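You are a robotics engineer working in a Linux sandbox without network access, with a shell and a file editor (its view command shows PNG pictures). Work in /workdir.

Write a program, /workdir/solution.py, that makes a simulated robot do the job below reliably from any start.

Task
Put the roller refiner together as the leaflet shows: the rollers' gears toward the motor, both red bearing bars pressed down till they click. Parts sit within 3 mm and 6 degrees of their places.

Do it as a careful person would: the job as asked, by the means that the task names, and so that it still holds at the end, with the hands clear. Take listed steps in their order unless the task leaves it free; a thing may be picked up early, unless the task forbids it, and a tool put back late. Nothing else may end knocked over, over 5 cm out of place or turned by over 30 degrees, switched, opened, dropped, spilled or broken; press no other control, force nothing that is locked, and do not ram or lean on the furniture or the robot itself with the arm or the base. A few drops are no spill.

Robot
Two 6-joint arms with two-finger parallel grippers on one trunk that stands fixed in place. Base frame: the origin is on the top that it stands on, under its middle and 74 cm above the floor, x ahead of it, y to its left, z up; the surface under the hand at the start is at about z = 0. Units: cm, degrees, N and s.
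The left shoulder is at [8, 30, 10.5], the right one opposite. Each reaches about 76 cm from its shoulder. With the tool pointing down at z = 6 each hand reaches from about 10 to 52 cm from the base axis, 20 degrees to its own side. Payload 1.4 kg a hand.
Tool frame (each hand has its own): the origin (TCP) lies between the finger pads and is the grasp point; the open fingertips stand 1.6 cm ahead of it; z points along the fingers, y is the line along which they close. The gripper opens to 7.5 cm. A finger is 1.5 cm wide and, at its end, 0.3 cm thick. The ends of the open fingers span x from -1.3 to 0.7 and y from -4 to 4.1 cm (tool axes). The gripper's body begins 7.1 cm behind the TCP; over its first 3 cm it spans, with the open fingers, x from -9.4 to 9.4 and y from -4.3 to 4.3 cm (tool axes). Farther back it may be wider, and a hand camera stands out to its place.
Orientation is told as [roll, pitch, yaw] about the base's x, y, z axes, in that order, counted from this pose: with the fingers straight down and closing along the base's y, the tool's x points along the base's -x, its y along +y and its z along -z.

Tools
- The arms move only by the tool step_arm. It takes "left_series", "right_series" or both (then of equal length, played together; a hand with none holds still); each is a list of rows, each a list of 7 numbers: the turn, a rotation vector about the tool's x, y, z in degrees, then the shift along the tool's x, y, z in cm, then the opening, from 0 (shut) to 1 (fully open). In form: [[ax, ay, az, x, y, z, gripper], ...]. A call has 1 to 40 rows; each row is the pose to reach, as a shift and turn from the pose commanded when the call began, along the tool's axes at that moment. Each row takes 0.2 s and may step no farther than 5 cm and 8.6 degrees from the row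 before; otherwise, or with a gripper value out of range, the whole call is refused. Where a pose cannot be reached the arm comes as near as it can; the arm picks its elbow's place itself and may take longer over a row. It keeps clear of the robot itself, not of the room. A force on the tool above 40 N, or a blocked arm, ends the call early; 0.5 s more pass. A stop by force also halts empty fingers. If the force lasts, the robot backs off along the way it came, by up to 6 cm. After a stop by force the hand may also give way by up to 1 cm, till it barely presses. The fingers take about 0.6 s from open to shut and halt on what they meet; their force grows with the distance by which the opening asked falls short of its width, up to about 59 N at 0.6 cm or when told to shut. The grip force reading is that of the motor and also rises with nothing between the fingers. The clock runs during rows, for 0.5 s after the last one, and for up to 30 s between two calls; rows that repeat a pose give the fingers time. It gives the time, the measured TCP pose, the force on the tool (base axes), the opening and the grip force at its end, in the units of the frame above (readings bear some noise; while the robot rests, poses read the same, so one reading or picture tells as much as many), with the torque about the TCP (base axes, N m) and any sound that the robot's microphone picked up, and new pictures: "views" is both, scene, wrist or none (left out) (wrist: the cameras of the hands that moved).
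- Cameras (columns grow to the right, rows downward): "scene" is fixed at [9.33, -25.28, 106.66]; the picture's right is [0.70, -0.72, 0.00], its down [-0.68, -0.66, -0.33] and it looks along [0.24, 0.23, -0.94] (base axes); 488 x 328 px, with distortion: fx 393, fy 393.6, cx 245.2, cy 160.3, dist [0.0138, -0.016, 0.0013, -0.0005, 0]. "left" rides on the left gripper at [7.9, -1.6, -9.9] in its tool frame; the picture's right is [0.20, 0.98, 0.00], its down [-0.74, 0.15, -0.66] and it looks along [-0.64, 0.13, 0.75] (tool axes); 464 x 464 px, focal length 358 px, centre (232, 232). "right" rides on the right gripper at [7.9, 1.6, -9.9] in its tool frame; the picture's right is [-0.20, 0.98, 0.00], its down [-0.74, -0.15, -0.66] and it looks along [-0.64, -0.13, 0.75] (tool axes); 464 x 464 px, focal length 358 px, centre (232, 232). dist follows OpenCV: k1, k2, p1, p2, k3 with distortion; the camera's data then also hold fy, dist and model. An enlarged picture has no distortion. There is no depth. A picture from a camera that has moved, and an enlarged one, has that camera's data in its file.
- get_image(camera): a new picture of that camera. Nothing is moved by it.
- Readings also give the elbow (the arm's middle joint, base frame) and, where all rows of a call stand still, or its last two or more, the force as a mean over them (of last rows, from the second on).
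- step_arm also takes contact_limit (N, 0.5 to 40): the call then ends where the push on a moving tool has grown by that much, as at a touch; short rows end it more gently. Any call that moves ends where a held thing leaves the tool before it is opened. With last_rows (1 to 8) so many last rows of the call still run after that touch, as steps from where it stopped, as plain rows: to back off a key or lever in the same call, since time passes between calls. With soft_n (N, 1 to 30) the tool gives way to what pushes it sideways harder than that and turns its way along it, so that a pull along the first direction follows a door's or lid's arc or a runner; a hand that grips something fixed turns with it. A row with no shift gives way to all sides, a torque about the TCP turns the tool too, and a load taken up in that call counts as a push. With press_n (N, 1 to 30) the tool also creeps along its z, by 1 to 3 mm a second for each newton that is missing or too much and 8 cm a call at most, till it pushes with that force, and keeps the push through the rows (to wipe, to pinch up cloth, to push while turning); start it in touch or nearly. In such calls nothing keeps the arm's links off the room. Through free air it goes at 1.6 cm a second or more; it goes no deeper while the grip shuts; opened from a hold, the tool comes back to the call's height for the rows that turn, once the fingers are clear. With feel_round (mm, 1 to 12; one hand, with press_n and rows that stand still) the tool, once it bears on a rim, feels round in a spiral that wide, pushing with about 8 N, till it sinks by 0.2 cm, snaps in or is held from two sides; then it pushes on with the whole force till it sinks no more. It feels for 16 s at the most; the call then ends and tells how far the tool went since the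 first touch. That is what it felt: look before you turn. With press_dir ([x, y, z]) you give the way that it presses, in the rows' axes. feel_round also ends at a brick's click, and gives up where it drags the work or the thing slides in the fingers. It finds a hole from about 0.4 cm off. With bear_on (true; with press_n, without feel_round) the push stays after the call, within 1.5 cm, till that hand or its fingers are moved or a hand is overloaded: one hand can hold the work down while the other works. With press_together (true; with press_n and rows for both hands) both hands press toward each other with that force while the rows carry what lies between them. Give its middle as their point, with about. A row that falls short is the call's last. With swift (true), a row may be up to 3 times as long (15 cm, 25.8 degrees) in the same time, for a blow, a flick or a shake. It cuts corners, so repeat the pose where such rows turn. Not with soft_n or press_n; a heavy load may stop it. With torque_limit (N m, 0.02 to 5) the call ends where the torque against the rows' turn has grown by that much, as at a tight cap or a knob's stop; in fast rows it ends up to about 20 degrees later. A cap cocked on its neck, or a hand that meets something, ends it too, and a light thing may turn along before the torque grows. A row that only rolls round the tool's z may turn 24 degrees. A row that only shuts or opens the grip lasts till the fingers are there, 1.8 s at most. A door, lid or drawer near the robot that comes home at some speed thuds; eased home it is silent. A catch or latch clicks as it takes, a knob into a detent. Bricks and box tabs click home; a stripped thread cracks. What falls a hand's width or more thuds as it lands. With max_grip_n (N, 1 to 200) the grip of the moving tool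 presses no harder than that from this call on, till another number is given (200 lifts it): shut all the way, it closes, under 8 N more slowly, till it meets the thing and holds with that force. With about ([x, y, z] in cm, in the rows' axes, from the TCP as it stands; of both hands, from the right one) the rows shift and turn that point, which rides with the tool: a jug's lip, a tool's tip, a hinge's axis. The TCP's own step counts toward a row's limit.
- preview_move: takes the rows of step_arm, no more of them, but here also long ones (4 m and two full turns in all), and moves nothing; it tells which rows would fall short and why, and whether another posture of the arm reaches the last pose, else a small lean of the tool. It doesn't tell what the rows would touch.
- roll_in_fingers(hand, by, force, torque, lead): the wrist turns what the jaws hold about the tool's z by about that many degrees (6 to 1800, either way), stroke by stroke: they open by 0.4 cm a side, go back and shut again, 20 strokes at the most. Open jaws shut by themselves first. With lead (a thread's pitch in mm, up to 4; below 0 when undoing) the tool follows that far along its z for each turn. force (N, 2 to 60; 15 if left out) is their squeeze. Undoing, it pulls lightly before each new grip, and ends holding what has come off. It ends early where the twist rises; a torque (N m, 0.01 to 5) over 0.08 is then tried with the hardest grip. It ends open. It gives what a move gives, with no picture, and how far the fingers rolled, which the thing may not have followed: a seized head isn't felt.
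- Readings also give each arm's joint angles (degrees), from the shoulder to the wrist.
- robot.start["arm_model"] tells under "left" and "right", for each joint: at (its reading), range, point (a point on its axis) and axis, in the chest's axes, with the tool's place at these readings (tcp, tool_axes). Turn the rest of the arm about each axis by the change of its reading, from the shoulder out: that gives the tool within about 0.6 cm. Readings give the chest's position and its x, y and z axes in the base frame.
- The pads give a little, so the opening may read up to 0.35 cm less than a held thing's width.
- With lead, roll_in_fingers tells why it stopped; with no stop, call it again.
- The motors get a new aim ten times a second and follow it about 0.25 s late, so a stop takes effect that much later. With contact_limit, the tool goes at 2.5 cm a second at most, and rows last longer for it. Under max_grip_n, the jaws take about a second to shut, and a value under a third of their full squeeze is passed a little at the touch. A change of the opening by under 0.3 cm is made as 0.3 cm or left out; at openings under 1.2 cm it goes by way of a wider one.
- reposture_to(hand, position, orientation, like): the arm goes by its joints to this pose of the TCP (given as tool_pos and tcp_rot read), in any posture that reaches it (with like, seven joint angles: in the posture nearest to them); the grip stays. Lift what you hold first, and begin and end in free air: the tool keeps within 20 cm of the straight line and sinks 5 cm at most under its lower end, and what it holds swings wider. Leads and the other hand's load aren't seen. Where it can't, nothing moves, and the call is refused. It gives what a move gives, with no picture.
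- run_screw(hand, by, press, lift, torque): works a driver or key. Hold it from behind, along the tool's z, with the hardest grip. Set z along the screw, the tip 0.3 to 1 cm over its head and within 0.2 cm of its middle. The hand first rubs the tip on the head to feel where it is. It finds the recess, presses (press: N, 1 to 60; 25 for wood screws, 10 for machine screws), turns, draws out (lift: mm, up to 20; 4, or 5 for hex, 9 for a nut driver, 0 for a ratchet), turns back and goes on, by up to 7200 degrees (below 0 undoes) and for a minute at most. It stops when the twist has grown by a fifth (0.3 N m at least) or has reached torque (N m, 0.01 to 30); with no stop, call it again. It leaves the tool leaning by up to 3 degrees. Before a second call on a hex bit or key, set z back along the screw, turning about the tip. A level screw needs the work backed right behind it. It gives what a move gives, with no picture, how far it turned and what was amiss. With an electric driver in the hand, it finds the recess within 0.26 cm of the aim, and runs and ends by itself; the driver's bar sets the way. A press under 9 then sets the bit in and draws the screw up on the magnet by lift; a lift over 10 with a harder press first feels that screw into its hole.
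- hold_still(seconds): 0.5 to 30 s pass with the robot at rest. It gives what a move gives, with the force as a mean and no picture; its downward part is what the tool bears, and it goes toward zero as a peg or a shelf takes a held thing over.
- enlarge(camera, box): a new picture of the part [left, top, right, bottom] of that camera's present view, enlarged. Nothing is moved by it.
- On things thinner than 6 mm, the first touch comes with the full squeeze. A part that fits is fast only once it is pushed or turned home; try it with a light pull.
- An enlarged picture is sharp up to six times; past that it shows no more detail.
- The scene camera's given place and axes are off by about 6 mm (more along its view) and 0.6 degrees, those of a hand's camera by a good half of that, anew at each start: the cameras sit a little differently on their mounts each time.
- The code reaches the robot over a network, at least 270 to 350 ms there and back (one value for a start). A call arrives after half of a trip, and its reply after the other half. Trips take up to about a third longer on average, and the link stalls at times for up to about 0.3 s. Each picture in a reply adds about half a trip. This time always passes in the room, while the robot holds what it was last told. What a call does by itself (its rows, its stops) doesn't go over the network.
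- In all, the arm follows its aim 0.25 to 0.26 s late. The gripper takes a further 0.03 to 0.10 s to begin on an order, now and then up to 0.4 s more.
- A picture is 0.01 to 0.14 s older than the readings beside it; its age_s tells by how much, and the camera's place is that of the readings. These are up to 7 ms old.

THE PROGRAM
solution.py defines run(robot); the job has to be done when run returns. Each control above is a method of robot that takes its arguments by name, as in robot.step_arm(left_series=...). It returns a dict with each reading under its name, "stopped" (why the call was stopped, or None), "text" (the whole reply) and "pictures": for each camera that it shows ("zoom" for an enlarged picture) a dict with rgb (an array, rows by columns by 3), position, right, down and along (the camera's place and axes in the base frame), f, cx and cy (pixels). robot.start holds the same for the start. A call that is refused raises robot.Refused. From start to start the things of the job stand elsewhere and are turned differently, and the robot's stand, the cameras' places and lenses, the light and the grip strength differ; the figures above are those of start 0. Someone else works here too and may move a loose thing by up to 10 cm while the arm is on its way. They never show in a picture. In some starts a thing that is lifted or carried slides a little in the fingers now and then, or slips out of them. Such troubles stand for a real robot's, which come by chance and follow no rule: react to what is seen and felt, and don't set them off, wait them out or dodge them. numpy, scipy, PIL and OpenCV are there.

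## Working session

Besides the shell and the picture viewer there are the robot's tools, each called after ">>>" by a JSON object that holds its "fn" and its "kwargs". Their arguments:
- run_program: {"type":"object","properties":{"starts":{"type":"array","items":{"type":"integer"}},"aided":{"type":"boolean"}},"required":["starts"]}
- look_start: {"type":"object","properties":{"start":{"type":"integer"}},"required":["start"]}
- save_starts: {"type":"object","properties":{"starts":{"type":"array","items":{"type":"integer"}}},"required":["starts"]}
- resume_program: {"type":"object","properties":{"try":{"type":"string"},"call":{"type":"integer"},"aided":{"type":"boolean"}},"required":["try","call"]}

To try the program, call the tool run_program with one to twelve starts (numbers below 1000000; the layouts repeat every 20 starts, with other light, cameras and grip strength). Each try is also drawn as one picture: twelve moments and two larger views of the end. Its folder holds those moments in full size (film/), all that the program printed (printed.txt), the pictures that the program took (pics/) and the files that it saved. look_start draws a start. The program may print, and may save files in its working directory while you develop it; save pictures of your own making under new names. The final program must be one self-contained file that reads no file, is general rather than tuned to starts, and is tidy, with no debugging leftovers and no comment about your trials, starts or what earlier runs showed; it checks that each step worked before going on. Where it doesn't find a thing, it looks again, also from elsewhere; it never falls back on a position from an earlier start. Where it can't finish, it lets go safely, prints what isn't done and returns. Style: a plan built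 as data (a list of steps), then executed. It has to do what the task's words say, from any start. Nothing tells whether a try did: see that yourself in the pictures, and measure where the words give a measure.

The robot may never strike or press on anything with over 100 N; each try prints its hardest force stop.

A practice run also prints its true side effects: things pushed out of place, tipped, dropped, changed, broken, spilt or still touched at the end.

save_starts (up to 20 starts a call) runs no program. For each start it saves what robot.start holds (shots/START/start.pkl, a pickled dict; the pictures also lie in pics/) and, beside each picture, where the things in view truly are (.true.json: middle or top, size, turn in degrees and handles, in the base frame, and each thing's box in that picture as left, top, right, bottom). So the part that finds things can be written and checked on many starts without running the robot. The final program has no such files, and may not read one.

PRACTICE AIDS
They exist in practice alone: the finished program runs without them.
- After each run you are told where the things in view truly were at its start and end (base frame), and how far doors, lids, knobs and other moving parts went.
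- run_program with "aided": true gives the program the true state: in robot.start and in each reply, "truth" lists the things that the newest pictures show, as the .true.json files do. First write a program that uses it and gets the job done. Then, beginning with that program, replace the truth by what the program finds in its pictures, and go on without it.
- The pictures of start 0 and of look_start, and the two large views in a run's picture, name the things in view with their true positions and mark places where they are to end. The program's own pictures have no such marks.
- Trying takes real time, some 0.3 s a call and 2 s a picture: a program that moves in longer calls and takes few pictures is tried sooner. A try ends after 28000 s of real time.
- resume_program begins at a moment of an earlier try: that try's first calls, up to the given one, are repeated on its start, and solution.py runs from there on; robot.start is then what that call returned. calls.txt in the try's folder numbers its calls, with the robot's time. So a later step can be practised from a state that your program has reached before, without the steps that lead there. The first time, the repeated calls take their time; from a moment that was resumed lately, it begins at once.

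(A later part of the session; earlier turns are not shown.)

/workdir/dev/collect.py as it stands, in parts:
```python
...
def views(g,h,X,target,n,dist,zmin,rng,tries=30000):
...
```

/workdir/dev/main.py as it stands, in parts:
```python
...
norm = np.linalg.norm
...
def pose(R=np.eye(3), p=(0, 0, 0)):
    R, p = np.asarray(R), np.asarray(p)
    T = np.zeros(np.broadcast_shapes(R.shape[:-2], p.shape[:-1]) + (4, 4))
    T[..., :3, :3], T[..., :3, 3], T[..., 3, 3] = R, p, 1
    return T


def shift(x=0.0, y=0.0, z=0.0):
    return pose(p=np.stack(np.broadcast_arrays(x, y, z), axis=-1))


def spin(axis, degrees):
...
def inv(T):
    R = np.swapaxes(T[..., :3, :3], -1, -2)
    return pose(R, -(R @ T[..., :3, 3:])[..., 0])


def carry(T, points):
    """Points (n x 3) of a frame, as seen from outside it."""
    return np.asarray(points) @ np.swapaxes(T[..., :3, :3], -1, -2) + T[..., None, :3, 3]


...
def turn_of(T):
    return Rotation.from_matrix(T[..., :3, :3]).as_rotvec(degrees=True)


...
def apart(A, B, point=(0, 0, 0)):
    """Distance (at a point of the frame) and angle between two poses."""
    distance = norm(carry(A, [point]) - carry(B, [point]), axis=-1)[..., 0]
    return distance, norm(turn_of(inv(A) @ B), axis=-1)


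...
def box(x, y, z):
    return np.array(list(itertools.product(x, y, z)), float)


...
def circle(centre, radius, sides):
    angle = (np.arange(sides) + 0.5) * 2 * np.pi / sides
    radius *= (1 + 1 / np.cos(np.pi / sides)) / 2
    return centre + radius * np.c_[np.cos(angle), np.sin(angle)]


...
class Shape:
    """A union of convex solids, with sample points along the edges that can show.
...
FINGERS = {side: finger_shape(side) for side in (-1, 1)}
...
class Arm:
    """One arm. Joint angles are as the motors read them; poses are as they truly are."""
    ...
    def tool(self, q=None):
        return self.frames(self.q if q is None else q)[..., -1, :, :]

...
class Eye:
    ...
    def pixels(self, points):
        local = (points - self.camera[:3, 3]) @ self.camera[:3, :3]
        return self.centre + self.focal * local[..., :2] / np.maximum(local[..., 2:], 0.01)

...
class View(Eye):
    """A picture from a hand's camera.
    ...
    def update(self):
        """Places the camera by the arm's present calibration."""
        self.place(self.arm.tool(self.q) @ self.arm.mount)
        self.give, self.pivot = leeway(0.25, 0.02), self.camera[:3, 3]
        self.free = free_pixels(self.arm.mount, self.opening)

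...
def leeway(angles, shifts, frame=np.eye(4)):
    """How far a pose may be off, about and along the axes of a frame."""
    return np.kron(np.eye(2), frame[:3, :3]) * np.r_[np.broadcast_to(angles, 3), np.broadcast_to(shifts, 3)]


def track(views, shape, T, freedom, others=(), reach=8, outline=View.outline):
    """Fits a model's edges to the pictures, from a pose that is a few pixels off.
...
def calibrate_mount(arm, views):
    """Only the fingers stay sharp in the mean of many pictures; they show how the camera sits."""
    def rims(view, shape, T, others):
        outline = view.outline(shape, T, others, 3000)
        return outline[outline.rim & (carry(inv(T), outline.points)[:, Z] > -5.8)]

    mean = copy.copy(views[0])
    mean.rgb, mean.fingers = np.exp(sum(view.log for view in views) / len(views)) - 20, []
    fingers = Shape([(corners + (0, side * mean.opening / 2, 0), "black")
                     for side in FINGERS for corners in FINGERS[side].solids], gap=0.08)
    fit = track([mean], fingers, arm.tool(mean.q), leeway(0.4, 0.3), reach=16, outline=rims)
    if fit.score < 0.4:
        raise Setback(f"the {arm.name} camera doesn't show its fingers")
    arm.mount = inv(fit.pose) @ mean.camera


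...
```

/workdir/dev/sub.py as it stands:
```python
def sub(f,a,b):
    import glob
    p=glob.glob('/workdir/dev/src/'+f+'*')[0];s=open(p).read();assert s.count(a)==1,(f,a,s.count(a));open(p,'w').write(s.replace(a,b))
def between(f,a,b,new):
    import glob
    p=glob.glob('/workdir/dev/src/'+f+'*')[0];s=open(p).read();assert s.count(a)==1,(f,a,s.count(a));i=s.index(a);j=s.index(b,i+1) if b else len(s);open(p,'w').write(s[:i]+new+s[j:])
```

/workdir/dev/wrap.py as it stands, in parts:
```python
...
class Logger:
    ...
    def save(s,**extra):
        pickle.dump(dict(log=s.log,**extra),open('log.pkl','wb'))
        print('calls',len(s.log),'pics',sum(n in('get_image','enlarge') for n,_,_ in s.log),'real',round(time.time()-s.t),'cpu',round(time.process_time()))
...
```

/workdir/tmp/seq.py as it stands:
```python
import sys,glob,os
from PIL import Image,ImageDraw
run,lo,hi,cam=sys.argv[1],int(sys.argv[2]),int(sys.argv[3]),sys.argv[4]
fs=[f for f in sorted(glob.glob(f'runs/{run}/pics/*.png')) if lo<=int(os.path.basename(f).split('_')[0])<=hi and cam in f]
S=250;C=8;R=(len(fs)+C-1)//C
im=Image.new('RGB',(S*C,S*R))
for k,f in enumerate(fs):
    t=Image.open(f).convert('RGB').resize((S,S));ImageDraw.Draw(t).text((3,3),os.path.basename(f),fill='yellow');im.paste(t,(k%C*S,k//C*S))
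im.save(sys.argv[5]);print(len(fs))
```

View /workdir/tmp/last.png

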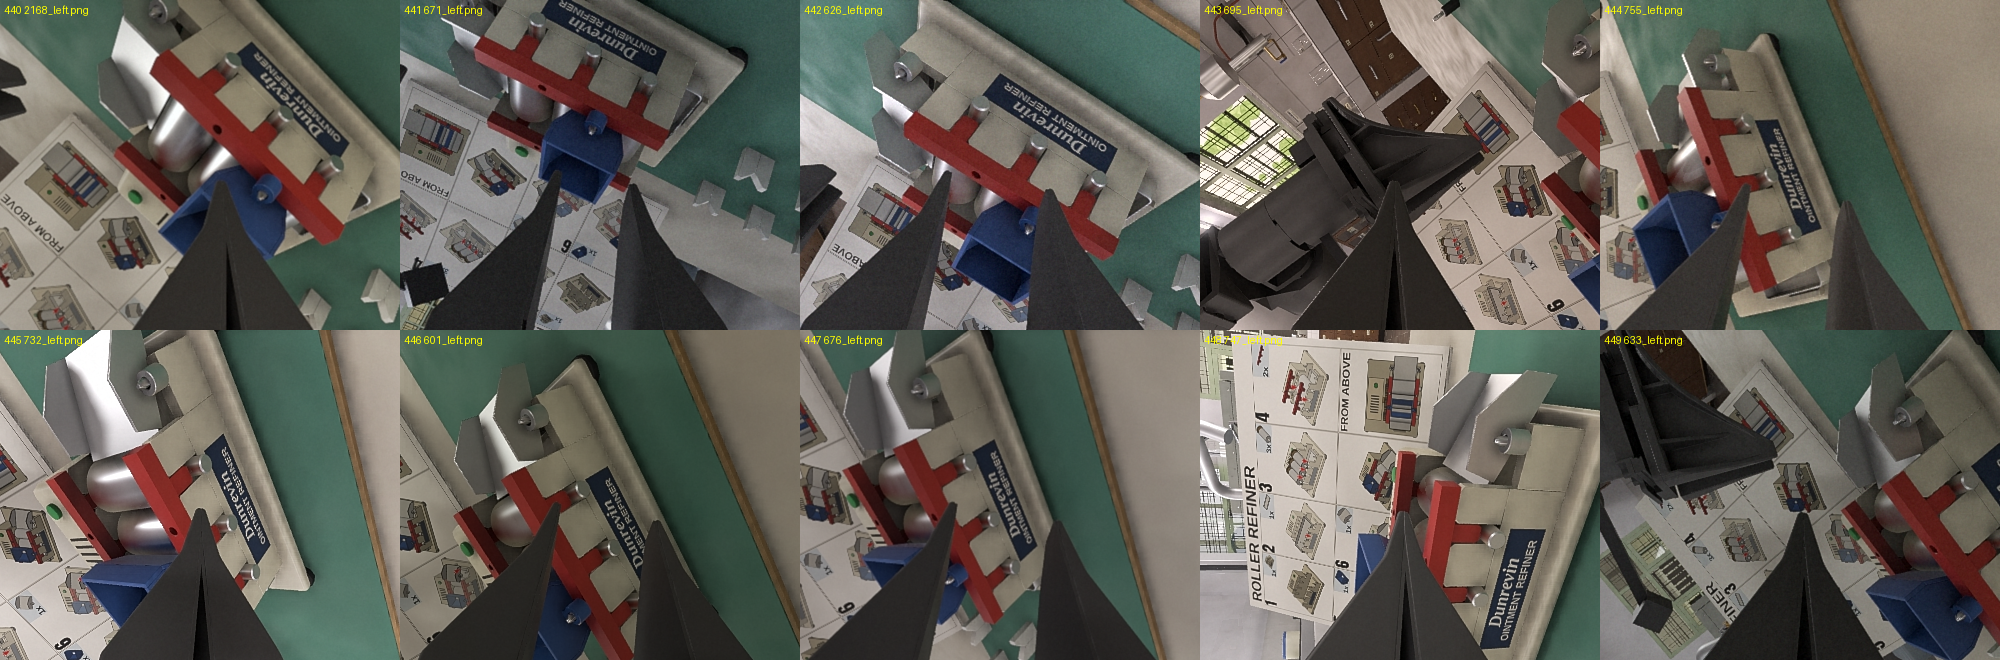

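```bash
cd /workdir && cat dev/src/40_vision.py
```

```text
# ------------------------------------------------------------------ vision

IMAGE, FOCAL, LAST_ROW = 464, 358.1, 380
BRIGHT_PAINTS = ("red", "blue", "brass")
# Grades of a fit's worth.
SURE, LIKELY, FAINT = 10, 5.5, 4


def hidden_by(solids, eye, points, grow=-0.004):
    hidden = np.zeros(len(points), bool)
    for shape, T in solids:
        back = inv(T)
        hidden |= shape.hides(carry(back, [eye])[0], carry(back, points), grow)
    return hidden


def sample(image, pixels):
    return cv2.remap(image, np.ascontiguousarray(pixels, np.float32), None, cv2.INTER_LINEAR)


def slopes(image, blur):
    """Gradients with doubled angles, so that those of the colours add up."""
    image = cv2.GaussianBlur(image, (0, 0), blur)
    gx, gy = (cv2.Sobel(image, cv2.CV_32F, *order, scale=blur / 8) for order in ((1, 0), (0, 1)))
    return np.dstack([(gx * gx - gy * gy).sum(2), 2 * (gx * gy).sum(2)])


def free_pixels(mount, opening):
    """A picture that is 1 where the hand doesn't hide the room from its own camera."""
    free = np.ones((IMAGE, IMAGE), np.uint8)
    free[LAST_ROW:] = 0
    for shape, T in hand(inv(mount), opening)[:2]:
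        for corners in shape.solids:
            local = carry(T, corners)
            pixels = np.int32(local[:, :2] / local[:, 2:] * FOCAL + IMAGE / 2)
            cv2.fillConvexPoly(free, cv2.convexHull(pixels), 0)
    return cv2.erode(free, np.ones((9, 9)), borderValue=0)


@dataclass
class Outline:
    """Points on the edges of a model, as a picture should show them."""
    points: np.ndarray
    pixels: np.ndarray
    normals: np.ndarray
    weight: np.ndarray
    paint: np.ndarray
    rim: np.ndarray

    def __getitem__(self, which):
        return Outline(*(value[which] for value in vars(self).values()))


class Eye:
    """A hand's camera in one posture, and what it has in sight past the fingers and other blinds."""
    focal, centre = FOCAL, np.full(2, (IMAGE - 1) / 2)

    def __init__(self, arm, q, blinds=()):
        self.arm, self.q, self.opening, self.blinds = arm, q, arm.opening, list(blinds)
        self.place(arm.tool(q) @ arm.mount)

    def place(self, camera):
        self.camera, self.tool = camera, camera @ inv(self.arm.mount)
        self.fingers = hand(self.tool, self.opening)[:2]

    def pixels(self, points):
        local = (points - self.camera[:3, 3]) @ self.camera[:3, :3]
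        return self.centre + self.focal * local[..., :2] / np.maximum(local[..., 2:], 0.01)

    def rays(self, pixels):
        local = np.insert((pixels - self.centre) / self.focal, 2, 1, axis=-1)
        return unit(local @ self.camera[:3, :3].T)

    def shows(self, points, others=()):
        pixels = self.pixels(points)
        shown = ((pixels > 3) & (pixels < (IMAGE - 4, LAST_ROW))).all(1)
        shown[shown] = ~hidden_by(self.fingers + self.blinds + list(others), self.camera[:3, 3], points[shown])
        return shown

    def outline(self, shape, T, others=(), most=900):
        eye = self.camera[:3, 3]
        k, rim, length = shape.edges_seen(carry(inv(T), [eye])[0], most)
        points = carry(T, shape.points[k])
        pixels = self.pixels(points)
        along = (self.pixels(points + 0.01 * shape.along[k] @ T[:3, :3].T) - pixels) / 0.01
        weight = length * norm(along, axis=1)
        outline = Outline(points, pixels, unit(along[:, ::-1] * (-1, 1)), weight, shape.paint[k], rim)
        return outline[self.shows(points, others)]

    def rates(self, outline, centre):
        """How far each point moves across its edge as the model turns about a centre or shifts."""
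        local = (outline.points - self.camera[:3, 3]) @ self.camera[:3, :3]
        inward = -(outline.normals * local[:, :2]).sum(1) / local[:, 2]
        rate = (self.focal / local[:, 2:] * np.c_[outline.normals, inward]) @ self.camera[:3, :3].T
        return np.c_[np.radians(np.cross(outline.points - centre, rate)), rate]

    def doubt(self, shape, T, centre, others):
        """The covariance of a model's turn about a centre and its shift, were it fitted from here."""
        outline = self.outline(shape, T, others, 250)
        rates = self.rates(outline, centre)
        return np.linalg.inv(rates.T * outline.weight @ rates / 50 + np.diag([0.1] * 3 + [1] * 3))


class View(Eye):
    """A picture from a hand's camera.

    Against other pictures, what it shows may be off by a leeway (`give`) about a pivot.
    """

    def __init__(self, arm, picture, blinds=()):
        super().__init__(arm, joints(inv(arm.base) @ camera_pose(picture) @ inv(arm.told_mount)), blinds)
        self.focal, self.centre = picture["f"], np.array([picture["cx"], picture["cy"]]) - 0.5
        self.rgb = picture["rgb"]
        self.update()

    @property
    def log(self):
        return np.log(np.float32(self.rgb) + 20)

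    def update(self):
        """Places the camera by the arm's present calibration."""
        self.place(self.arm.tool(self.q) @ self.arm.mount)
        self.give, self.pivot = leeway(0.25, 0.02), self.camera[:3, 3]
        self.free = free_pixels(self.arm.mount, self.opening)

    def give_about(self, centre):
        turns, shifts = self.give[:3], self.give[3:]
        return np.r_[turns, shifts + np.cross(np.radians(turns), centre - self.pivot, axis=0)]

    @functools.lru_cache(8)
    def paint(self, name):
        """For each pixel, how surely it has that paint."""
        r, g, b = np.moveaxis(np.log(cv2.GaussianBlur(np.float32(self.rgb), (0, 0), 0.8) + 6), 2, 0)
        if name == "steel":
            # Steel is only a little cooler than the table; the fingers are a neutral grey.
            grey = np.median((b - r)[200:LAST_ROW][self.free[200:LAST_ROW] == 0])
            pale = (np.abs(r - g) < 0.17) & (b - g < 0.25) & (g > 4.2)
            table = np.median(np.r_[(b - r)[pale & (self.free > 0)], grey])
            excess = np.where(pale, 3 * (b - r - np.clip(table, grey - 0.08, grey - 0.03) - 0.045), -1)
        elif name == "red":
            excess = r - g - 0.5
        elif name == "blue":
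            excess = np.minimum(b - g - 0.22, b - r - 0.35)
        elif name == "green":
            excess = np.minimum(g - r - 0.15, g - b + 0.05)
        else:
            excess = np.minimum(np.minimum(g - b - 0.38, r - g + 0.05), g - r + 0.65)
        return np.float32(np.clip(0.5 + 5 * excess, 0, 1))

    @functools.lru_cache(16)
    def near_paint(self, name):
        return cv2.dilate(self.paint(name), np.ones((7, 7)))

    @functools.lru_cache(12)
    def slopes(self, blur):
        return slopes(self.log, blur)

    def bears_out(self, outline, pixels):
        """How well the colours near some pixels (points x any x 2) suit the outline's paints."""
        suits = np.ones(pixels.shape[:2])
        for name in set(outline.paint) & set(BRIGHT_PAINTS):
            own = outline.paint == name
            suits[own] = sample(self.near_paint(name), pixels[own])
        return suits

    def edges_near(self, outline, reach, blur):
        """Offsets and strengths of the picture's best edges across each point of an outline."""
        step, (nx, ny) = 0.7 * blur, outline.normals.T[..., None]
        offsets = np.arange(-int(reach / step) - 2, int(reach / step) + 3) * step
        line = outline.pixels[:, None] + offsets[:, None] * outline.normals[:, None]
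        aside = 2 * blur * np.stack([-ny, nx], axis=-1)
        slope = sum(sample(self.slopes(blur), line + k * aside) for k in (-1, 0, 1)) / 3
        slope = np.sqrt(np.maximum(slope[..., 0] * (nx * nx - ny * ny) + slope[..., 1] * 2 * nx * ny, 0))
        a, b, c = slope[:, :-2], slope[:, 1:-1], slope[:, 2:]
        peak = np.where((b > a) & (b >= c), b, 0)
        at = offsets[1:-1] + step * np.clip(0.5 * (a - c) / np.minimum(a - 2 * b + c, -1e-9), -0.5, 0.5)
        strength = peak ** 2 / (peak ** 2 + 0.02 ** 2) * (0.6 + 0.4 * peak / (peak + 0.15))
        strength *= 0.1 + 0.9 * self.bears_out(outline, line[:, 1:-1])
        best = np.argsort(-strength * np.exp(-0.5 * (at / reach) ** 2), axis=1)[:, :4]
        return np.take_along_axis(at, best, 1), np.take_along_axis(strength, best, 1)

    @functools.lru_cache(4)
    def edge_maps(self):
        """At half size: for 12 directions, how much more of an edge there is than nearby; the paints."""
        slope = slopes(cv2.resize(self.log, None, fx=0.5, fy=0.5, interpolation=cv2.INTER_AREA), 0.7)
        maps = []
        for angle in np.arange(12) * np.pi / 6:
            edge = np.maximum(2 * slope @ np.float32([np.cos(angle), np.sin(angle)]) - norm(slope, axis=2), 0)
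            edge = cv2.GaussianBlur(edge / (edge + 0.03 ** 2), (0, 0), 1)
            maps.append(edge - 0.7 * cv2.blur(edge, (21, 21)))
        return np.array(maps + [0.3 * (self.near_paint(name)[::2, ::2] - 1) for name in BRIGHT_PAINTS])

    @functools.lru_cache(2)
    def windows(self, half):
        maps = np.pad(self.edge_maps(), ((0, 0), (half, half), (half, half)))
        return np.lib.stride_tricks.sliding_window_view(maps, (2 * half + 1,) * 2, axis=(1, 2))

    def slide(self, shape, T, reach, others):
        """Slides a pose over the picture by up to `reach` pixels; gives the best score and its pose."""
        half, outline = int(reach / 2), self.outline(shape, T, others, 300)
        if len(outline.weight) < 10:
            return 0.0, T
        windows = self.windows(half)
        direction = np.round(np.arctan2(*outline.normals.T[::-1]) * 12 / np.pi).astype(int) % 12
        column, row = np.round(outline.pixels.T / 2 - 0.25).astype(int)
        gains = windows[direction, row, column]
        for k, name in enumerate(BRIGHT_PAINTS):
            own = outline.paint == name
            gains[own] += windows[12 + k, row[own], column[own]]
        scores = np.tensordot(outline.weight.astype(np.float32), gains, 1)
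        best = np.array(np.unravel_index(scores.argmax(), scores.shape))[::-1]
        middle = outline.pixels.mean(0)
        swing = np.degrees(np.cross(*self.rays(np.array([middle, middle + 2 * (best - half)]))))
        return scores.max() / np.sqrt(outline.weight.sum()), nudge(T, np.r_[swing, 0, 0, 0], self.camera[:3, 3])


def search(views, shape, poses, reach, others, count):
    """So many of some poses as best suit the views, each moved to where the first view shows it."""
    found = [[view.slide(shape, T, reach, others) for view in views] for T in poses]
    found.sort(key=lambda entries: -sum(score for score, _ in entries))
    return [entries[0][1] for entries in found[:count]]


def mosaic(views, image_of, points):
    """The mean of the views' images at a grid of points, and how many views show each."""
    total = count = 0
    for view in views:
        pixels = view.pixels(points)
        free = np.float32(sample(view.free, pixels))
        total, count = total + free * sample(image_of(view), pixels), count + free
    return total / (count + 1e-6), count


def grid(x, y, step, height):
    xs, ys = np.meshgrid(np.arange(*x, step), np.arange(*y, step), indexing="ij")
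    return np.dstack([xs, ys, np.full(xs.shape, height)])


def match(at, strength, expected, sigma):
    """Where each point's edge most likely is, and how surely there is one."""
    likely = strength * np.exp(-0.5 * ((at - expected[:, None]) / sigma) ** 2)
    total = likely.sum(1)
    return (likely * at).sum(1) / (total + 1e-9), total / (total + 0.25)


@dataclass
class Fit:
    """A pose and how well the pictures bear it out.

    score: the share of its outline that lies on edges; length: that outline's pixels;
    weakest: the same share, for the edges that fix it in its worst direction;
    doubt: the leeway that is left; seen: the pose as each view shows it.
    """
    pose: np.ndarray
    score: float = 0.0
    length: float = 0.0
    weakest: float = 0.0
    doubt: np.ndarray = None
    seen: dict = None
    credit: float = 1.0

    @property
    def worth(self):
        share = min(self.score - 0.1, 2 * self.weakest)
        return self.credit * share * np.sqrt(self.length) if self.length > 150 else -np.inf


def leeway(angles, shifts, frame=np.eye(4)):
    """How far a pose may be off, about and along the axes of a frame."""
    return np.kron(np.eye(2), frame[:3, :3]) * np.r_[np.broadcast_to(angles, 3), np.broadcast_to(shifts, 3)]


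def track(views, shape, T, freedom, others=(), reach=8, outline=View.outline):
    """Fits a model's edges to the pictures, from a pose that is a few pixels off.

    The unknowns are the model's turn and shift and, with several pictures, how each of them gives.
    """
    centre, x = carry(T, [shape.middle])[0], np.zeros(6 + 6 * len(views))
    moves = {view: np.c_[freedom, np.kron(own, view.give_about(centre))]
             for view, own in zip(views, np.eye(len(views)) * (len(views) > 1))}
    for reach in np.geomspace(reach, 2, int(np.log2(reach)) + 1):
        blur, rows = 0.8 if reach < 6 else 1.5, []
        for view, move in moves.items():
            seen = outline(view, shape, nudge(T, move @ x, centre), others)
            if len(seen.weight) > 5:
                rates = view.rates(seen, centre + move[3:] @ x) @ move
                rows.append((*view.edges_near(seen, reach + 4, blur), seen.weight, rates))
        if not rows:
            return Fit(T)
        (at, strength, weight, rates), last = map(np.concatenate, zip(*rows)), x
        for sigma in np.geomspace(0.6 * reach, max(0.2 * reach, 0.7), 8):
            goal, sure = match(at, strength, rates @ (x - last), sigma)
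            weighted = rates.T * weight * sure / (30 * sigma ** 2)
            spread = np.linalg.inv(weighted @ rates + np.eye(len(x)))
            x = spread @ weighted @ (goal + rates @ last)
    found = [match(at, strength, rates @ (x - last) + aside, 0.7)[1] for aside in (0, -3.5, 3.5)]
    support = weight * (found[0] - (found[1] + found[2]) / 2)
    shifts = rates[:, 3:6]
    weakest = eigvalsh(shifts.T * support @ shifts, shifts.T * weight @ shifts + 1e-6 * np.eye(3))[0]
    return Fit(nudge(T, freedom @ x[:6], centre), support.sum() / weight.sum(), weight.sum(), weakest,
               freedom @ np.linalg.cholesky(spread[:6, :6]),
               {view: nudge(T, move @ x, centre) for view, move in moves.items()})


def sight(view, shape, guesses, reach, freedom, others=()):
    """A shape as one picture shows it, from guesses that are up to `reach` pixels off."""
    found = search([view], shape, guesses, reach, others, 2)
    return max((track([view], shape, T, freedom, others, 16) for T in [guesses[0]] + found),
               key=lambda fit: fit.worth)
```

```bash
cd /workdir && sed -n 1,95p dev/src/30_arm.py; grep -n "def hand" -A16 dev/src/20_models.py; grep -n "FINGER" dev/src/20_models.py; grep -n "def scan" -A32 dev/src/60_cell.py; grep -n "def picture" -A8 dev/src/60_cell.py
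```

```text
# -------------------------------------------------------------------- arms

DOWN = np.diag([-1.0, 1, -1])
LOW = np.array([-145, -55, 25, -87, -75, -117.0])
HIGH = np.array([145, 110, 160, 87, 75, 117.0])
HOME = np.array([0, 24.4, 75.9, 79.7, 0, 0])
PARKED = np.array([35, -25, 95, 70, 0, 0.0])
# For each joint: how far friction keeps it from its aim, a dying shake that
# frees it, and its stiffness in N cm for each degree.
FRICTION = np.array([0.2, 0.6, 0.33, 0.28, 0.27, 0.22])
SHAKE = np.outer((-1) ** np.arange(10) * np.linspace(1, 0.1, 10), [0.4, 0.9, 0.6, 0.5, 0.5, 0.4])
STIFFNESS = np.radians([8000, 8000, 8000, 1000, 1000, 1000])
UPPER_ARM, FOREARM, WRIST, HAND = 26.4, (-6, 24.5), 7.405, (4.4, 0, 16.635)
LINKS = [(Z, (0, 0, 0)), (Y, (2, 0, 0)), (Y, (0, 0, UPPER_ARM)),
         (Y, (FOREARM[0], 0, FOREARM[1])), (X, (0, 0, WRIST)), (Z, (0, 0, 0))]
AXES = np.eye(3)[[axis for axis, _ in LINKS]]

# Balls that cover an arm: (frame, centre, radius). Frame 6 is the tool's; the
# finger's balls ride on the pad.
BALLS = ([(1, (0, 0, z), 5) for z in (7, 13.5, 20, 26.4)]
         + [(2, (-6, 0, z), 4.5) for z in (4, 11, 18, 24.5)]
         + [(3, (0, 0, 4), 4), (3, (-6, 0, WRIST), 4.7), (5, (0, 0, 1), 3.5), (5, (0, 0, 5.5), 3.5)]
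         + [(6, (x, y, -7.6), 2.9) for x in (-6.8, -2) for y in (-2.4, 2.4)]
         + [(6, (-8.5, 0, -9.5), 2.3), (6, (0, 0, -11.3), 1.8), (6, (3.7, 0, -11), 2.2)]
         + [(6, (8.4, y, -10.5), 2.2) for y in (-1.7, 1.7)])
FINGER_BALLS = [((0, 0.15, 0.8), 0.9), ((-1, 0.4, -1.2), 1.8), ((-1.2, 0.9, -4), 2),
                ((-3.8, 0.9, -4), 2), ((-1, 1.4, -6), 2), ((-4.4, 1.4, -6), 2), ((-7.8, 1.4, -6), 2)]


def frames(q):
    """The frames of the six links and the tool, from the arm's first axis."""
    T, result = np.eye(4), []
    for k, (axis, offset) in enumerate(LINKS):
        T = T @ shift(*offset) @ spin(axis, q[..., k])
        result.append(T)
    return np.stack(result + [T @ shift(*HAND)], axis=-3)


def joints(T):
    """The joint angles for tool poses; NaN where the arm is too short."""
    wrist = carry(T, [np.negative(HAND)])[..., 0, :]
    q1 = np.degrees(np.arctan2(wrist[..., Y], wrist[..., X]))
    local = spin(Z, -q1) @ T
    q5 = np.degrees(np.arcsin(np.clip(-local[..., Y, Z], -1, 1)))
    pitch = np.arctan2(local[..., X, Z], local[..., Z, Z]) % (2 * np.pi)
    rest = spin(X, -q5) @ spin(Y, -np.degrees(pitch)) @ local
    q6 = np.degrees(np.arctan2(rest[..., Y, X], rest[..., X, X]))
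    out = np.hypot(wrist[..., X], wrist[..., Y]) - 2 - WRIST * np.sin(pitch)
    up = wrist[..., Z] - WRIST * np.cos(pitch)
    lower = np.hypot(*FOREARM)
    cosine = (out ** 2 + up ** 2 - UPPER_ARM ** 2 - lower ** 2) / (2 * UPPER_ARM * lower)
    bend = np.arccos(np.where(np.abs(cosine) <= 1, cosine, np.nan))
    q2 = np.degrees(np.arctan2(out, up)
                    - np.arctan2(lower * np.sin(bend), UPPER_ARM + lower * np.cos(bend)))
    q3 = np.degrees(bend - np.arctan2(*FOREARM))
    return np.stack([q1, q2, q3, np.degrees(pitch) - q2 - q3, q5, q6], axis=-1)


def slack(q):
    """Degrees to the nearest joint limit, or to postures in which the arm would flip over."""
    pitch = np.radians(np.cumsum(q[..., 1:4], axis=-1))
    radius = 2 + np.sin(pitch) @ (UPPER_ARM, FOREARM[1], WRIST) + FOREARM[0] * np.cos(pitch[..., 1])
    return np.nan_to_num(np.minimum(np.minimum(q - LOW, HIGH - q).min(-1), 3 * (radius - 10)), nan=-99)


def camera_pose(picture):
    axes = np.c_[picture["right"], picture["down"], picture["along"]]
    return pose(Rotation.from_matrix(axes).as_matrix(), picture["position"])


class Arm:
    """One arm. Joint angles are as the motors read them; poses are as they truly are."""

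    def __init__(self, robot, name):
        self.robot, self.name = robot, name
        self.side = 1 if name == "left" else -1
        self.base, self.parked = shift(6, 30 * self.side, 10.5), PARKED * [self.side, 1, 1, 1, 1, 1]
        self.set_errors(np.zeros(6), np.zeros(3))
        self.load, self.hold, self.jaws, self.clicks = None, None, FULL_OPENING, 0
        self.take(robot.start)
        self.aim, self.goal, self.sag, self.way_out = self.read, self.q, np.zeros(6), None
        self.told_mount = inv(self.read) @ camera_pose(robot.start["pictures"][name])
        self.mount = self.told_mount

    def set_errors(self, offset, rest):
        """Joint offsets. The readings hide what they do to the tool's place at home, but for a rest."""
        self.offset = offset
        self.base_error = rest + (frames(HOME) - frames(HOME + offset))[-1, :3, 3]

    def take(self, reply):
        R = Rotation.from_euler("xyz", reply[self.name + "_tcp_rot"], degrees=True).as_matrix()
        self.read = pose(R @ DOWN, reply[self.name + "_tool_pos"])
        self.opening = reply[self.name + "_opening"]
        self.force = np.array(reply[self.name + "_wrist_force"])
139:def hand(tool, opening):
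140-    """The (shape, pose) list of a hand; the fingers come first."""
141-    return ([(FINGERS[side], tool @ shift(y=side * opening / 2)) for side in (-1, 1)]
142-            + [(PALM, tool), (CAMERA, tool)])
133:FINGERS = {side: finger_shape(side) for side in (-1, 1)}
141:    return ([(FINGERS[side], tool @ shift(y=side * opening / 2)) for side in (-1, 1)]
266:    def scan(self, points, times):
267-        """Takes pictures until each point was seen so many times, as far as the arms can."""
268-        views, wanted = [], np.full(len(points), times)
269-        for arm in sorted(self.arms, key=lambda arm: -arm.side * points[:, Y].mean()):
270-            own = (points[:, Y] * arm.side >= 0) & (wanted > 0)
271-            if own.sum() <= len(points) / 10:
272-                continue
273-            self.park(self.other(arm))
274-            targets = points[own][self.random.choice(own.sum(), 24)]
275-            postures = np.vstack([self.viewpoints(arm, target, (28, 45), 1000) for target in targets])
276-            if not len(postures):
277-                continue
278-            seen = self.in_sight(arm, postures, points) & (points[:, Y] * arm.side > -8)
279-            eyes = (arm.tool(postures) @ arm.mount)[:, :3, 3]
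280-            while True:
281-                worth = seen @ wanted ** 2 / (1 + np.abs(postures - arm.q).max(1) / 400)
282-                best = np.argmax(worth)
283-                if worth[best] < min(5, len(points) / 10):
284-                    break
285-                for view in self.picture_from(arm, postures[best]):
286-                    views.append(view)
287-                    wanted = np.maximum(wanted - seen[best], 0)
288-                seen[norm(eyes - eyes[best], axis=1) < 7] = False
289-        return views
290-
291-
292-def work_area(rear=2):
293-    """Points on the table where parts may lie."""
294-    points = box(np.arange(rear, 60, 4), np.arange(-66, 48, 4), [1])
295-    reach = np.hypot(points[:, X] - 6, np.abs(points[:, Y]) - 30)
296-    return points[(reach > 9) & (reach < 62) & (BODY.distance(points) > 2)]
217:    def picture(self, arm):
218-        other, reply = self.other(arm), self.robot.get_image(camera=arm.name)
219-        return View(arm, reply["pictures"][arm.name], hand(other.tool(), other.opening))
220-
221:    def picture_from(self, arm, posture):
222-        """A list of the one view from there; it is empty where the arm finds no way."""
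223-        try:
224-            self.travel(arm, posture)
225-        except NoWay:
226-            return []
227-        return [self.picture(arm)]
228-
229-    def look_at(self, arm, target, distances, count):
```

>>> {"fn": "save_starts", "kwargs": {"starts": [440,444]}}

```text
shots/440: start.pkl, pics/000_scene.true.json, pics/000_right.true.json, pics/000_left.true.json
shots/444: start.pkl, pics/000_scene.true.json, pics/000_right.true.json, pics/000_left.true.json
```

```bash
cd /workdir && cat > tmp/t88.py <<'EOF'
import sys,pickle,glob,os,json,copy,numpy as np,main as m,cv2
from PIL import Image
np.set_printoptions(precision=2,suppress=True,linewidth=200)
class Rb:pass
START=pickle.load(open('shots/440/start.pkl','rb'))
def pic(f):
    d=json.load(open(f[:-3]+'json'));d['rgb']=np.array(Image.open(f).convert('RGB'));return d
def surveys(run):
    """groups of picture files per survey: split where a long pause / reposture pair appears"""
    fs=sorted(glob.glob(f'runs/{run}/pics/*.png'),key=lambda f:int(os.path.basename(f).split('_')[0]))
    fs=[f for f in fs if not os.path.basename(f).startswith('000')]
    groups=[[]];blocks=0;last=None
    for f in fs:
        name=f.split('_')[-1][:-4]
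        if name!=last:blocks+=1;last=name
        groups[-1].append(f)
        if blocks>=4 and name=='left' and [g.endswith('left.png') for g in groups[-1][-6:]]==[False]+[True]*5:
            groups.append([]);blocks=0;last=None
    return groups
def load(run,fs,name):
    rb=Rb();rb.start=dict(START);rb.start['pictures']={n:pic(f'runs/{run}/pics/000_{n}.png') for n in('left','right')}
    arm=m.Arm(rb,name)
    return arm,[m.View(arm,pic(f)) for f in fs if f.endswith(name+'.png')]
def rims(view, shape, T, others):
    outline = view.outline(shape, T, others, 3000)
    return outline[outline.rim & (m.carry(m.inv(T), outline.points)[:, 2] > -5.8)]
def fitm(arm,views,reach=16,lee=(0.4,0.3),T=None):
    mean = copy.copy(views[0])
    mean.rgb, mean.fingers = np.exp(sum(view.log for view in views) / len(views)) - 20, []
    fingers = m.Shape([(corners + (0, side * mean.opening / 2, 0), "black") for side in m.FINGERS for corners in m.FINGERS[side].solids], gap=0.08)
    fit = m.track([mean], fingers, arm.tool(mean.q), m.leeway(*lee), reach=reach, outline=rims)
    return mean,fingers,fit
def draw(mean,fingers,fit,arm):
    im=cv2.resize(np.uint8(np.clip(mean.rgb*1.5,0,255)),None,fx=2,fy=2)
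    for T,c in((arm.tool(mean.q),(255,255,0)),(fit.pose,(255,0,0))):
        for p in rims(mean,fingers,T,()).pixels[::3]:cv2.circle(im,tuple(np.int32(p*2+.5)),1,c,-1)
    return im[400:800]
if __name__=='__main__':
    ims=[]
    for run,name,n in(('038_start440','left',13),('038_start440','right',1),('038_start444','right',2)):
        for k,g in enumerate(surveys(run)[:n]):
            arm,V=load(run,g,name);mean,fingers,fit=fitm(arm,V)
            d=m.inv(fit.pose)@arm.tool(mean.q)
            print(run,name,k,len(V),round(fit.score,2),round(fit.length),d[:3,3],m.turn_of(d))
            if k in(0,n-1) and (n>1):ims.append(draw(mean,fingers,fit,arm))
    Image.fromarray(np.vstack([np.hstack(ims[:2]),np.hstack(ims[2:4])])).save('tmp/a.png')
EOF
./py tmp/t88.py
```

```text
038_start440 left 0 12 0.4 790 [-0.14 -0.55 -0.17] [-0.05  0.01  0.2 ]
038_start440 left 1 13 0.38 786 [-0.2  -0.56 -0.07] [ 0.   -0.02  0.2 ]
038_start440 left 2 13 0.38 788 [-0.12 -0.55 -0.19] [ 0.   -0.02  0.2 ]
038_start440 left 3 11 0.18 790 [ 0.26 -0.32 -0.3 ] [ 0.17  0.12 -0.11]
038_start440 left 4 13 0.38 790 [-0.15 -0.55 -0.15] [-0.03 -0.04  0.18]
038_start440 left 5 13 0.39 785 [-0.21 -0.56 -0.06] [-0.04  0.02  0.21]
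038_start440 left 6 12 0.39 793 [-0.05 -0.53 -0.3 ] [-0.05 -0.03  0.21]
038_start440 left 7 12 0.37 794 [-0.06 -0.53 -0.3 ] [-0.05 -0.05  0.19]
038_start440 left 8 13 0.36 794 [-0.03 -0.53 -0.36] [-0.09 -0.03  0.21]
038_start440 left 9 12 0.12 774 [ 0.4  -0.01  0.11] [ 0.09 -0.01 -0.05]
038_start440 left 10 12 0.37 794 [-0.06 -0.53 -0.28] [-0.03 -0.02  0.2 ]
038_start440 left 11 13 0.37 788 [-0.07 -0.54 -0.27] [-0.04 -0.01  0.21]
038_start440 left 12 13 0.42 785 [-0.21 -0.57 -0.05] [-0.02 -0.01  0.2 ]
038_start440 right 0 18 0.66 809 [-0.05 -0.25 -0.3 ] [ 0.07 -0.03 -0.13]
038_start444 right 0 16 0.73 784 [-0.44 -0.49  0.4 ] [0.02 0.32 0.02]
038_start444 right 1 18 0.73 784 [-0.43 -0.49  0.4 ] [0.03 0.33 0.04]
```

View /workdir/tmp/a.png

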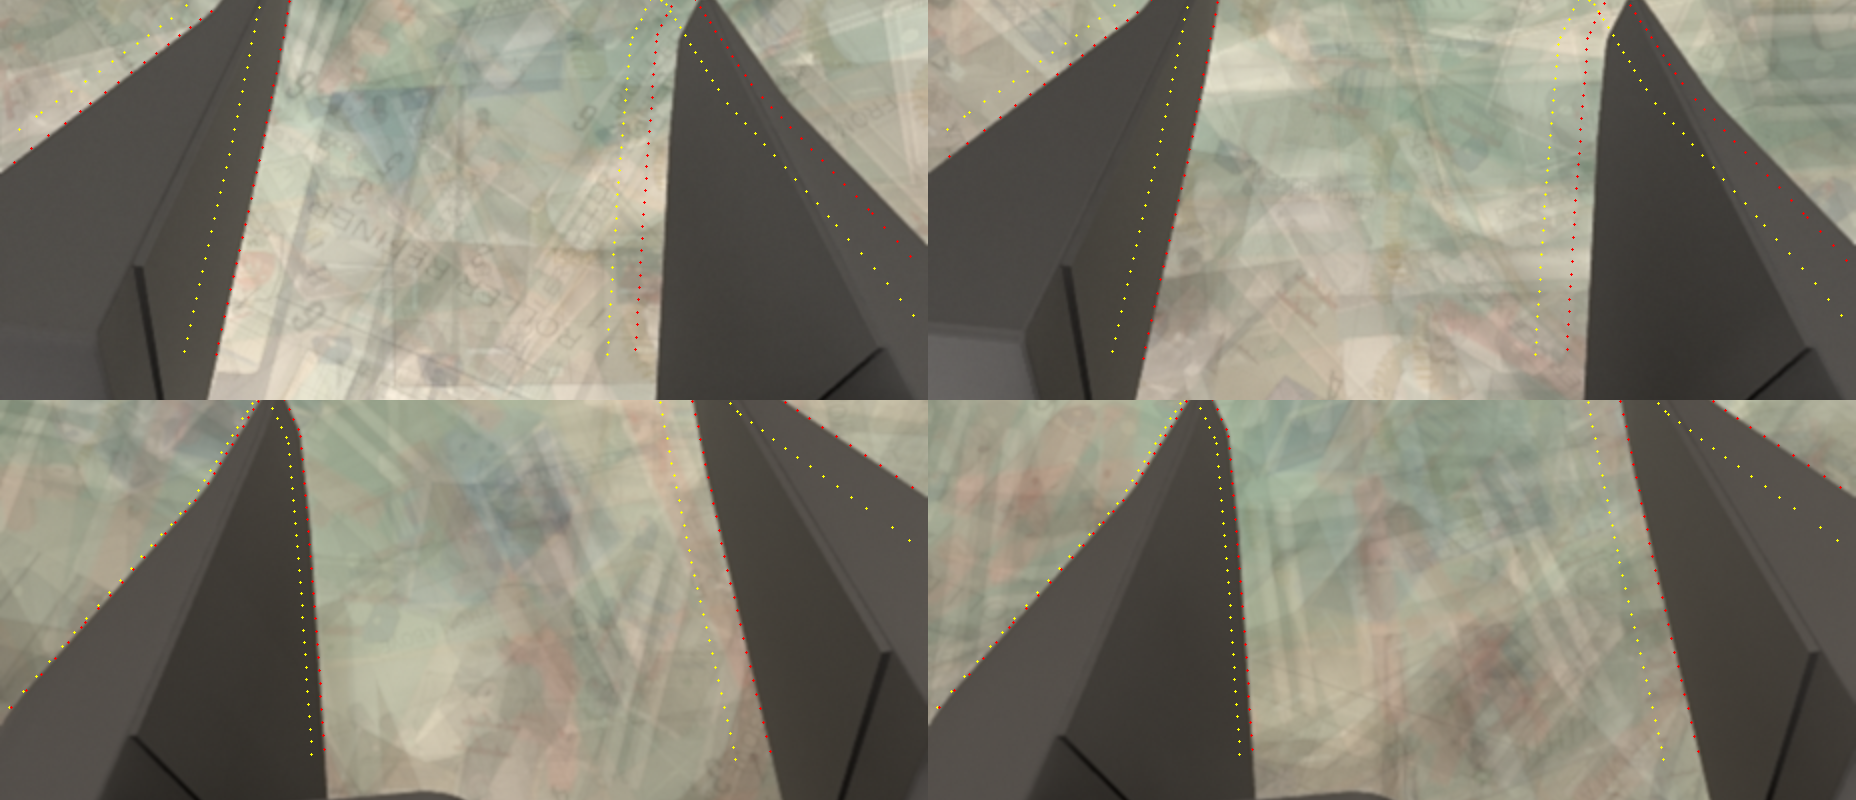

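```bash
cd /workdir && cat > tmp/t89.py <<'EOF'
import sys,time
from t88 import *
from multiprocessing import Pool
def multi(mean,fingers,T):
    starts=[T@m.shift(*d) for d in m.box(*[(-0.5,0,0.5)]*3)]
    return max((m.track([mean],fingers,S,m.leeway(0.4,0.3),reach=16,outline=rims) for S in starts),key=lambda f:f.score)
def job(a):
    run,name=a
    arm,V=load(run,surveys(run)[0],name);mean,fingers,fit=fitm(arm,V);T=arm.tool(mean.q)
    t=time.process_time();best=multi(mean,fingers,T);t=time.process_time()-t
    d=(m.inv(best.pose)@T);rng=np.random.default_rng(1);ok1=ok2=0;N=6
    for _ in range(N):
        S=best.pose@m.shift(*rng.normal(0,0.45,3))@m.spin(0,rng.normal(0,.3))@m.spin(1,rng.normal(0,.3))
        f1=m.track([mean],fingers,S,m.leeway(0.4,0.3),reach=16,outline=rims);f2=multi(mean,fingers,S)
        ok1+=m.norm((f1.pose-best.pose)[:3,3])<0.2;ok2+=m.norm((f2.pose-best.pose)[:3,3])<0.2
    return run,name,fit.score,best.score,m.norm((fit.pose-best.pose)[:3,3]),m.apart(fit.pose,best.pose)[1],d[:3,3],ok1,ok2,t
if __name__=='__main__':
    runs=[os.path.basename(d) for p in('029','030','036','037','038') for d in sorted(glob.glob(f'runs/{p}_start*')) if os.path.exists(d+'/pics/000_left.png')]
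    R=Pool(8).map(job,[(r,n) for r in runs for n in('left','right')])
    for r in R:
        if r[4]>0.06 or r[2]<0.55 or r[8]<6:print(r[0],r[1],np.round(r[2:6],2),r[6],r[7:9])
    A=np.array([r[2:6] for r in R]);print(len(R));print(np.percentile(A,[0,5,50,95,100],axis=0).T)
    print('sd',np.std([r[6] for r in R],axis=0),'max',np.abs([r[6] for r in R]).max(0),'old ok',sum(r[7] for r in R),'new ok',sum(r[8] for r in R),'of',6*len(R),'time',np.mean([r[9] for r in R]))
EOF
nproc; OMP_NUM_THREADS=1 OPENBLAS_NUM_THREADS=1 PYTHONPATH=$PYTHONPATH:tmp timeout 560 ./py tmp/t89.py
```

```text
2
numpy/linalg/_linalg.py:2431: RuntimeWarning: invalid value encountered in det
  r = _umath_linalg.det(a, signature=signature)
numpy/linalg/_linalg.py:2431: RuntimeWarning: invalid value encountered in det
  r = _umath_linalg.det(a, signature=signature)
numpy/linalg/_linalg.py:2431: RuntimeWarning: invalid value encountered in det
  r = _umath_linalg.det(a, signature=signature)
numpy/linalg/_linalg.py:2431: RuntimeWarning: invalid value encountered in det
  r = _umath_linalg.det(a, signature=signature)
numpy/linalg/_linalg.py:2431: RuntimeWarning: invalid value encountered in det
  r = _umath_linalg.det(a, signature=signature)
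multiprocessing.pool.RemoteTraceback: 
"""
Traceback (most recent call last):
  File "/workdir/tmp/t89.py", line 16, in job
    return run,name,fit.score,best.score,m.norm((fit.pose-best.pose)[:3,3]),m.apart(fit.pose,best.pose)[1],d[:3,3],ok1,ok2,t
                                                                            ~~~~~~~^^^^^^^^^^^^^^^^^^^^
  File "/workdir/dev/main.py", line 98, in apart
    return distance, norm(turn_of(inv(A) @ B), axis=-1)
                          ~~~~~~~^^^^^^^^^^^^
  File "/workdir/dev/main.py", line 86, in turn_of
    return Rotation.from_matrix(T[..., :3, :3]).as_rotvec(degrees=True)
           ~~~~~~~~~~~~~~~~~~~~^^^^^^^^^^^^^^^^
  File "scipy/spatial/transform/_rotation.pyx", line 1159, in scipy.spatial.transform._rotation.Rotation.from_matrix
numpy.linalg.LinAlgError: SVD did not converge
"""

The above exception was the direct cause of the following exception:

Traceback (most recent call last):
  File "/workdir/tmp/t89.py", line 19, in <module>
    R=Pool(8).map(job,[(r,n) for r in runs for n in('left','right')])
numpy.linalg.LinAlgError: SVD did not converge
```

```bash
cd /workdir && python3 - <<'EOF'
s=open('tmp/t88.py').read()
s=s.replace("""rb=Rb();rb.start=dict(START);rb.start['pictures']={n:pic(f'runs/{run}/pics/000_{n}.png') for n in('left','right')}
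    arm=m.Arm(rb,name)
    return arm,[m.View(arm,pic(f)) for f in fs if f.endswith(name+'.png')]""","""rb=Rb();rb.start=START
    arm=m.Arm(rb,name)
    return arm,[m.View(arm,dict(START['pictures'][name],rgb=p['rgb'],f=p['f'],cx=p['cx'],cy=p['cy'])) for f in fs if f.endswith(name+'.png') for p in [pic(f)]]""")
open('tmp/t88.py','w').write(s)
s=open('tmp/t89.py').read()
s=s.replace("Pool(8)","Pool(2)").replace("N=6","N=3").replace("r[8]<6","r[8]<3").replace("6*len(R)","3*len(R)")
open('tmp/t89.py','w').write(s)
EOF
OMP_NUM_THREADS=1 OPENBLAS_NUM_THREADS=1 PYTHONPATH=$PYTHONPATH:tmp timeout 570 ./py tmp/t89.py 2>&1 | tail -40
```

```text
037_start431 right [0.34 0.7  0.89 0.18] [-0.69 -0.39  0.36] (np.int64(3), np.int64(3))
038_start440 left [0.4  0.71 0.84 0.17] [-0.58 -0.65  0.54] (np.int64(3), np.int64(3))
100
[[0.34 0.66 0.71 0.73 0.74]
 [0.65 0.67 0.71 0.74 0.74]
 [0.   0.   0.01 0.01 0.89]
 [0.   0.   0.03 0.04 0.18]]
sd [0.3  0.22 0.31] max [0.94 0.65 0.99] old ok 300 new ok 300 of 300 time 0.6588800471100004
```

```bash
cd /workdir && PYTHONPATH=$PYTHONPATH:dev python3 - <<'EOF'
from sub import *
sub('50',"""    fit = track([mean], fingers, arm.tool(mean.q), leeway(0.4, 0.3), reach=16, outline=rims)
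    if fit.score < 0.4:
""","""    guesses = arm.tool(mean.q) @ shift(*box(*[(-0.6, 0, 0.6)] * 3).T)
    fit = max((track([mean], fingers, T, leeway(0.4, 0.3), reach=16, outline=rims) for T in guesses),
              key=lambda fit: fit.score)
    if fit.score < 0.5:
""")
EOF
cat > tmp/t90.py <<'EOF'
import zlib
from t88 import *
from multiprocessing import Pool
def job(a):
    run,name=a
    arm,V=load(run,surveys(run)[0],name);m.calibrate_mount(arm,V);good=arm.mount;rng=np.random.default_rng(zlib.crc32((run+name).encode()));out=[]
    for _ in range(3):
        d=rng.normal(0,0.5,3)
        arm.mount=m.shift(*d)@good@m.spin(0,rng.normal(0,.3))@m.spin(1,rng.normal(0,.3))
        for v in V:v.update()
        old=fitm(arm,V)[2].score
        try:m.calibrate_mount(arm,V);e=m.norm((arm.mount-good)[:3,3])
        except m.Setback:e=9
        out.append((m.norm(d),old,e))
    return out
if __name__=='__main__':
    runs=[os.path.basename(d) for p in('029','030','036','037','038') for d in sorted(glob.glob(f'runs/{p}_start*')) if os.path.exists(d+'/pics/000_left.png')]
    R=np.concatenate(Pool(2).map(job,[(r,n) for r in runs for n in('left','right')]))
    print(len(R),'old bad',(R[:,1]<0.55).sum(),'new bad',(R[:,2]>0.3).sum(),R[R[:,2]>0.3],np.percentile(R[:,2],[50,95,99]))
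EOF
OMP_NUM_THREADS=1 OPENBLAS_NUM_THREADS=1 PYTHONPATH=$PYTHONPATH:tmp timeout 570 ./py tmp/t90.py 2>&1 | tail -20; python3 tmp/seq.py 038_start448 640 760 left tmp/b.png; grep -n "falls short" -B12 -A6 dev/main.py | head -90
```

```text
300 old bad 90 new bad 3 [[1.88 0.09 9.  ]
 [1.78 0.05 9.  ]
 [1.86 0.11 9.  ]] [0.04 0.09 0.22]
9
564-        self.follow(path[1:] + FRICTION * np.clip((path[-1] - path[0]) / 0.15, -1, 1))
565-
566-    def settle(self, T, tolerance):
567-        """Brings the tool to a pose in free air, and learns how far the joints sag there."""
568-        self.approach(T, 0.6)
569-        for gain in (0.9, 0.7, 0.5, 0.4, 0.4):
570-            self.follow(self.goal + SHAKE)
571-            self.sag += gain * np.clip(self.goal - self.q, -4 * gain, 4 * gain)
572-            distance, angle = apart(self.tool(), T)
573-            if norm((self.tool() - T)[:2, 3]) < tolerance and max(distance, angle / 3) < 2 * tolerance:
574-                return
575-            if gain < 0.7 and distance > 0.5 + tolerance:
576:                raise Setback(f"the {self.name} arm falls short")
577-
578-    def relax(self):
579-        """Aims at where the arm is, so that it no longer pushes on anything."""
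580-        self.sag, self.goal = np.zeros(6), self.q
581-        self.follow([self.goal] * 2)
582-
```

View /workdir/tmp/b.png

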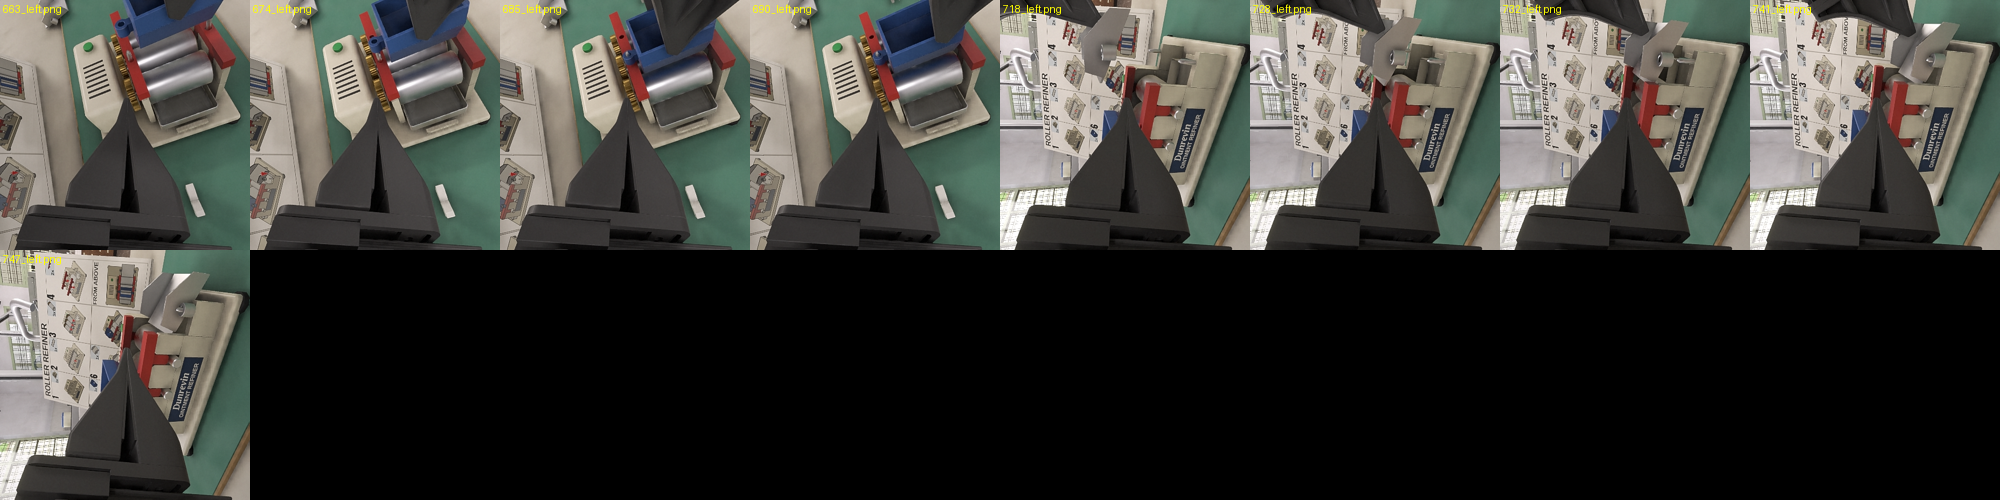

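```bash
cd /workdir && ./py -c "import main"; cp dev/main.py solution.py; awk 'length>120' solution.py; diff solution.py dev/solution_final2.py; cp -r dev/src dev/src_ctx12b; cp solution.py dev/solution_final3.py
```

```text
939,942c939,940
<     guesses = arm.tool(mean.q) @ shift(*box(*[(-0.6, 0, 0.6)] * 3).T)
<     fit = max((track([mean], fingers, T, leeway(0.4, 0.3), reach=16, outline=rims) for T in guesses),
<               key=lambda fit: fit.score)
<     if fit.score < 0.5:
---
>     fit = track([mean], fingers, arm.tool(mean.q), leeway(0.4, 0.3), reach=16, outline=rims)
>     if fit.score < 0.4:
```

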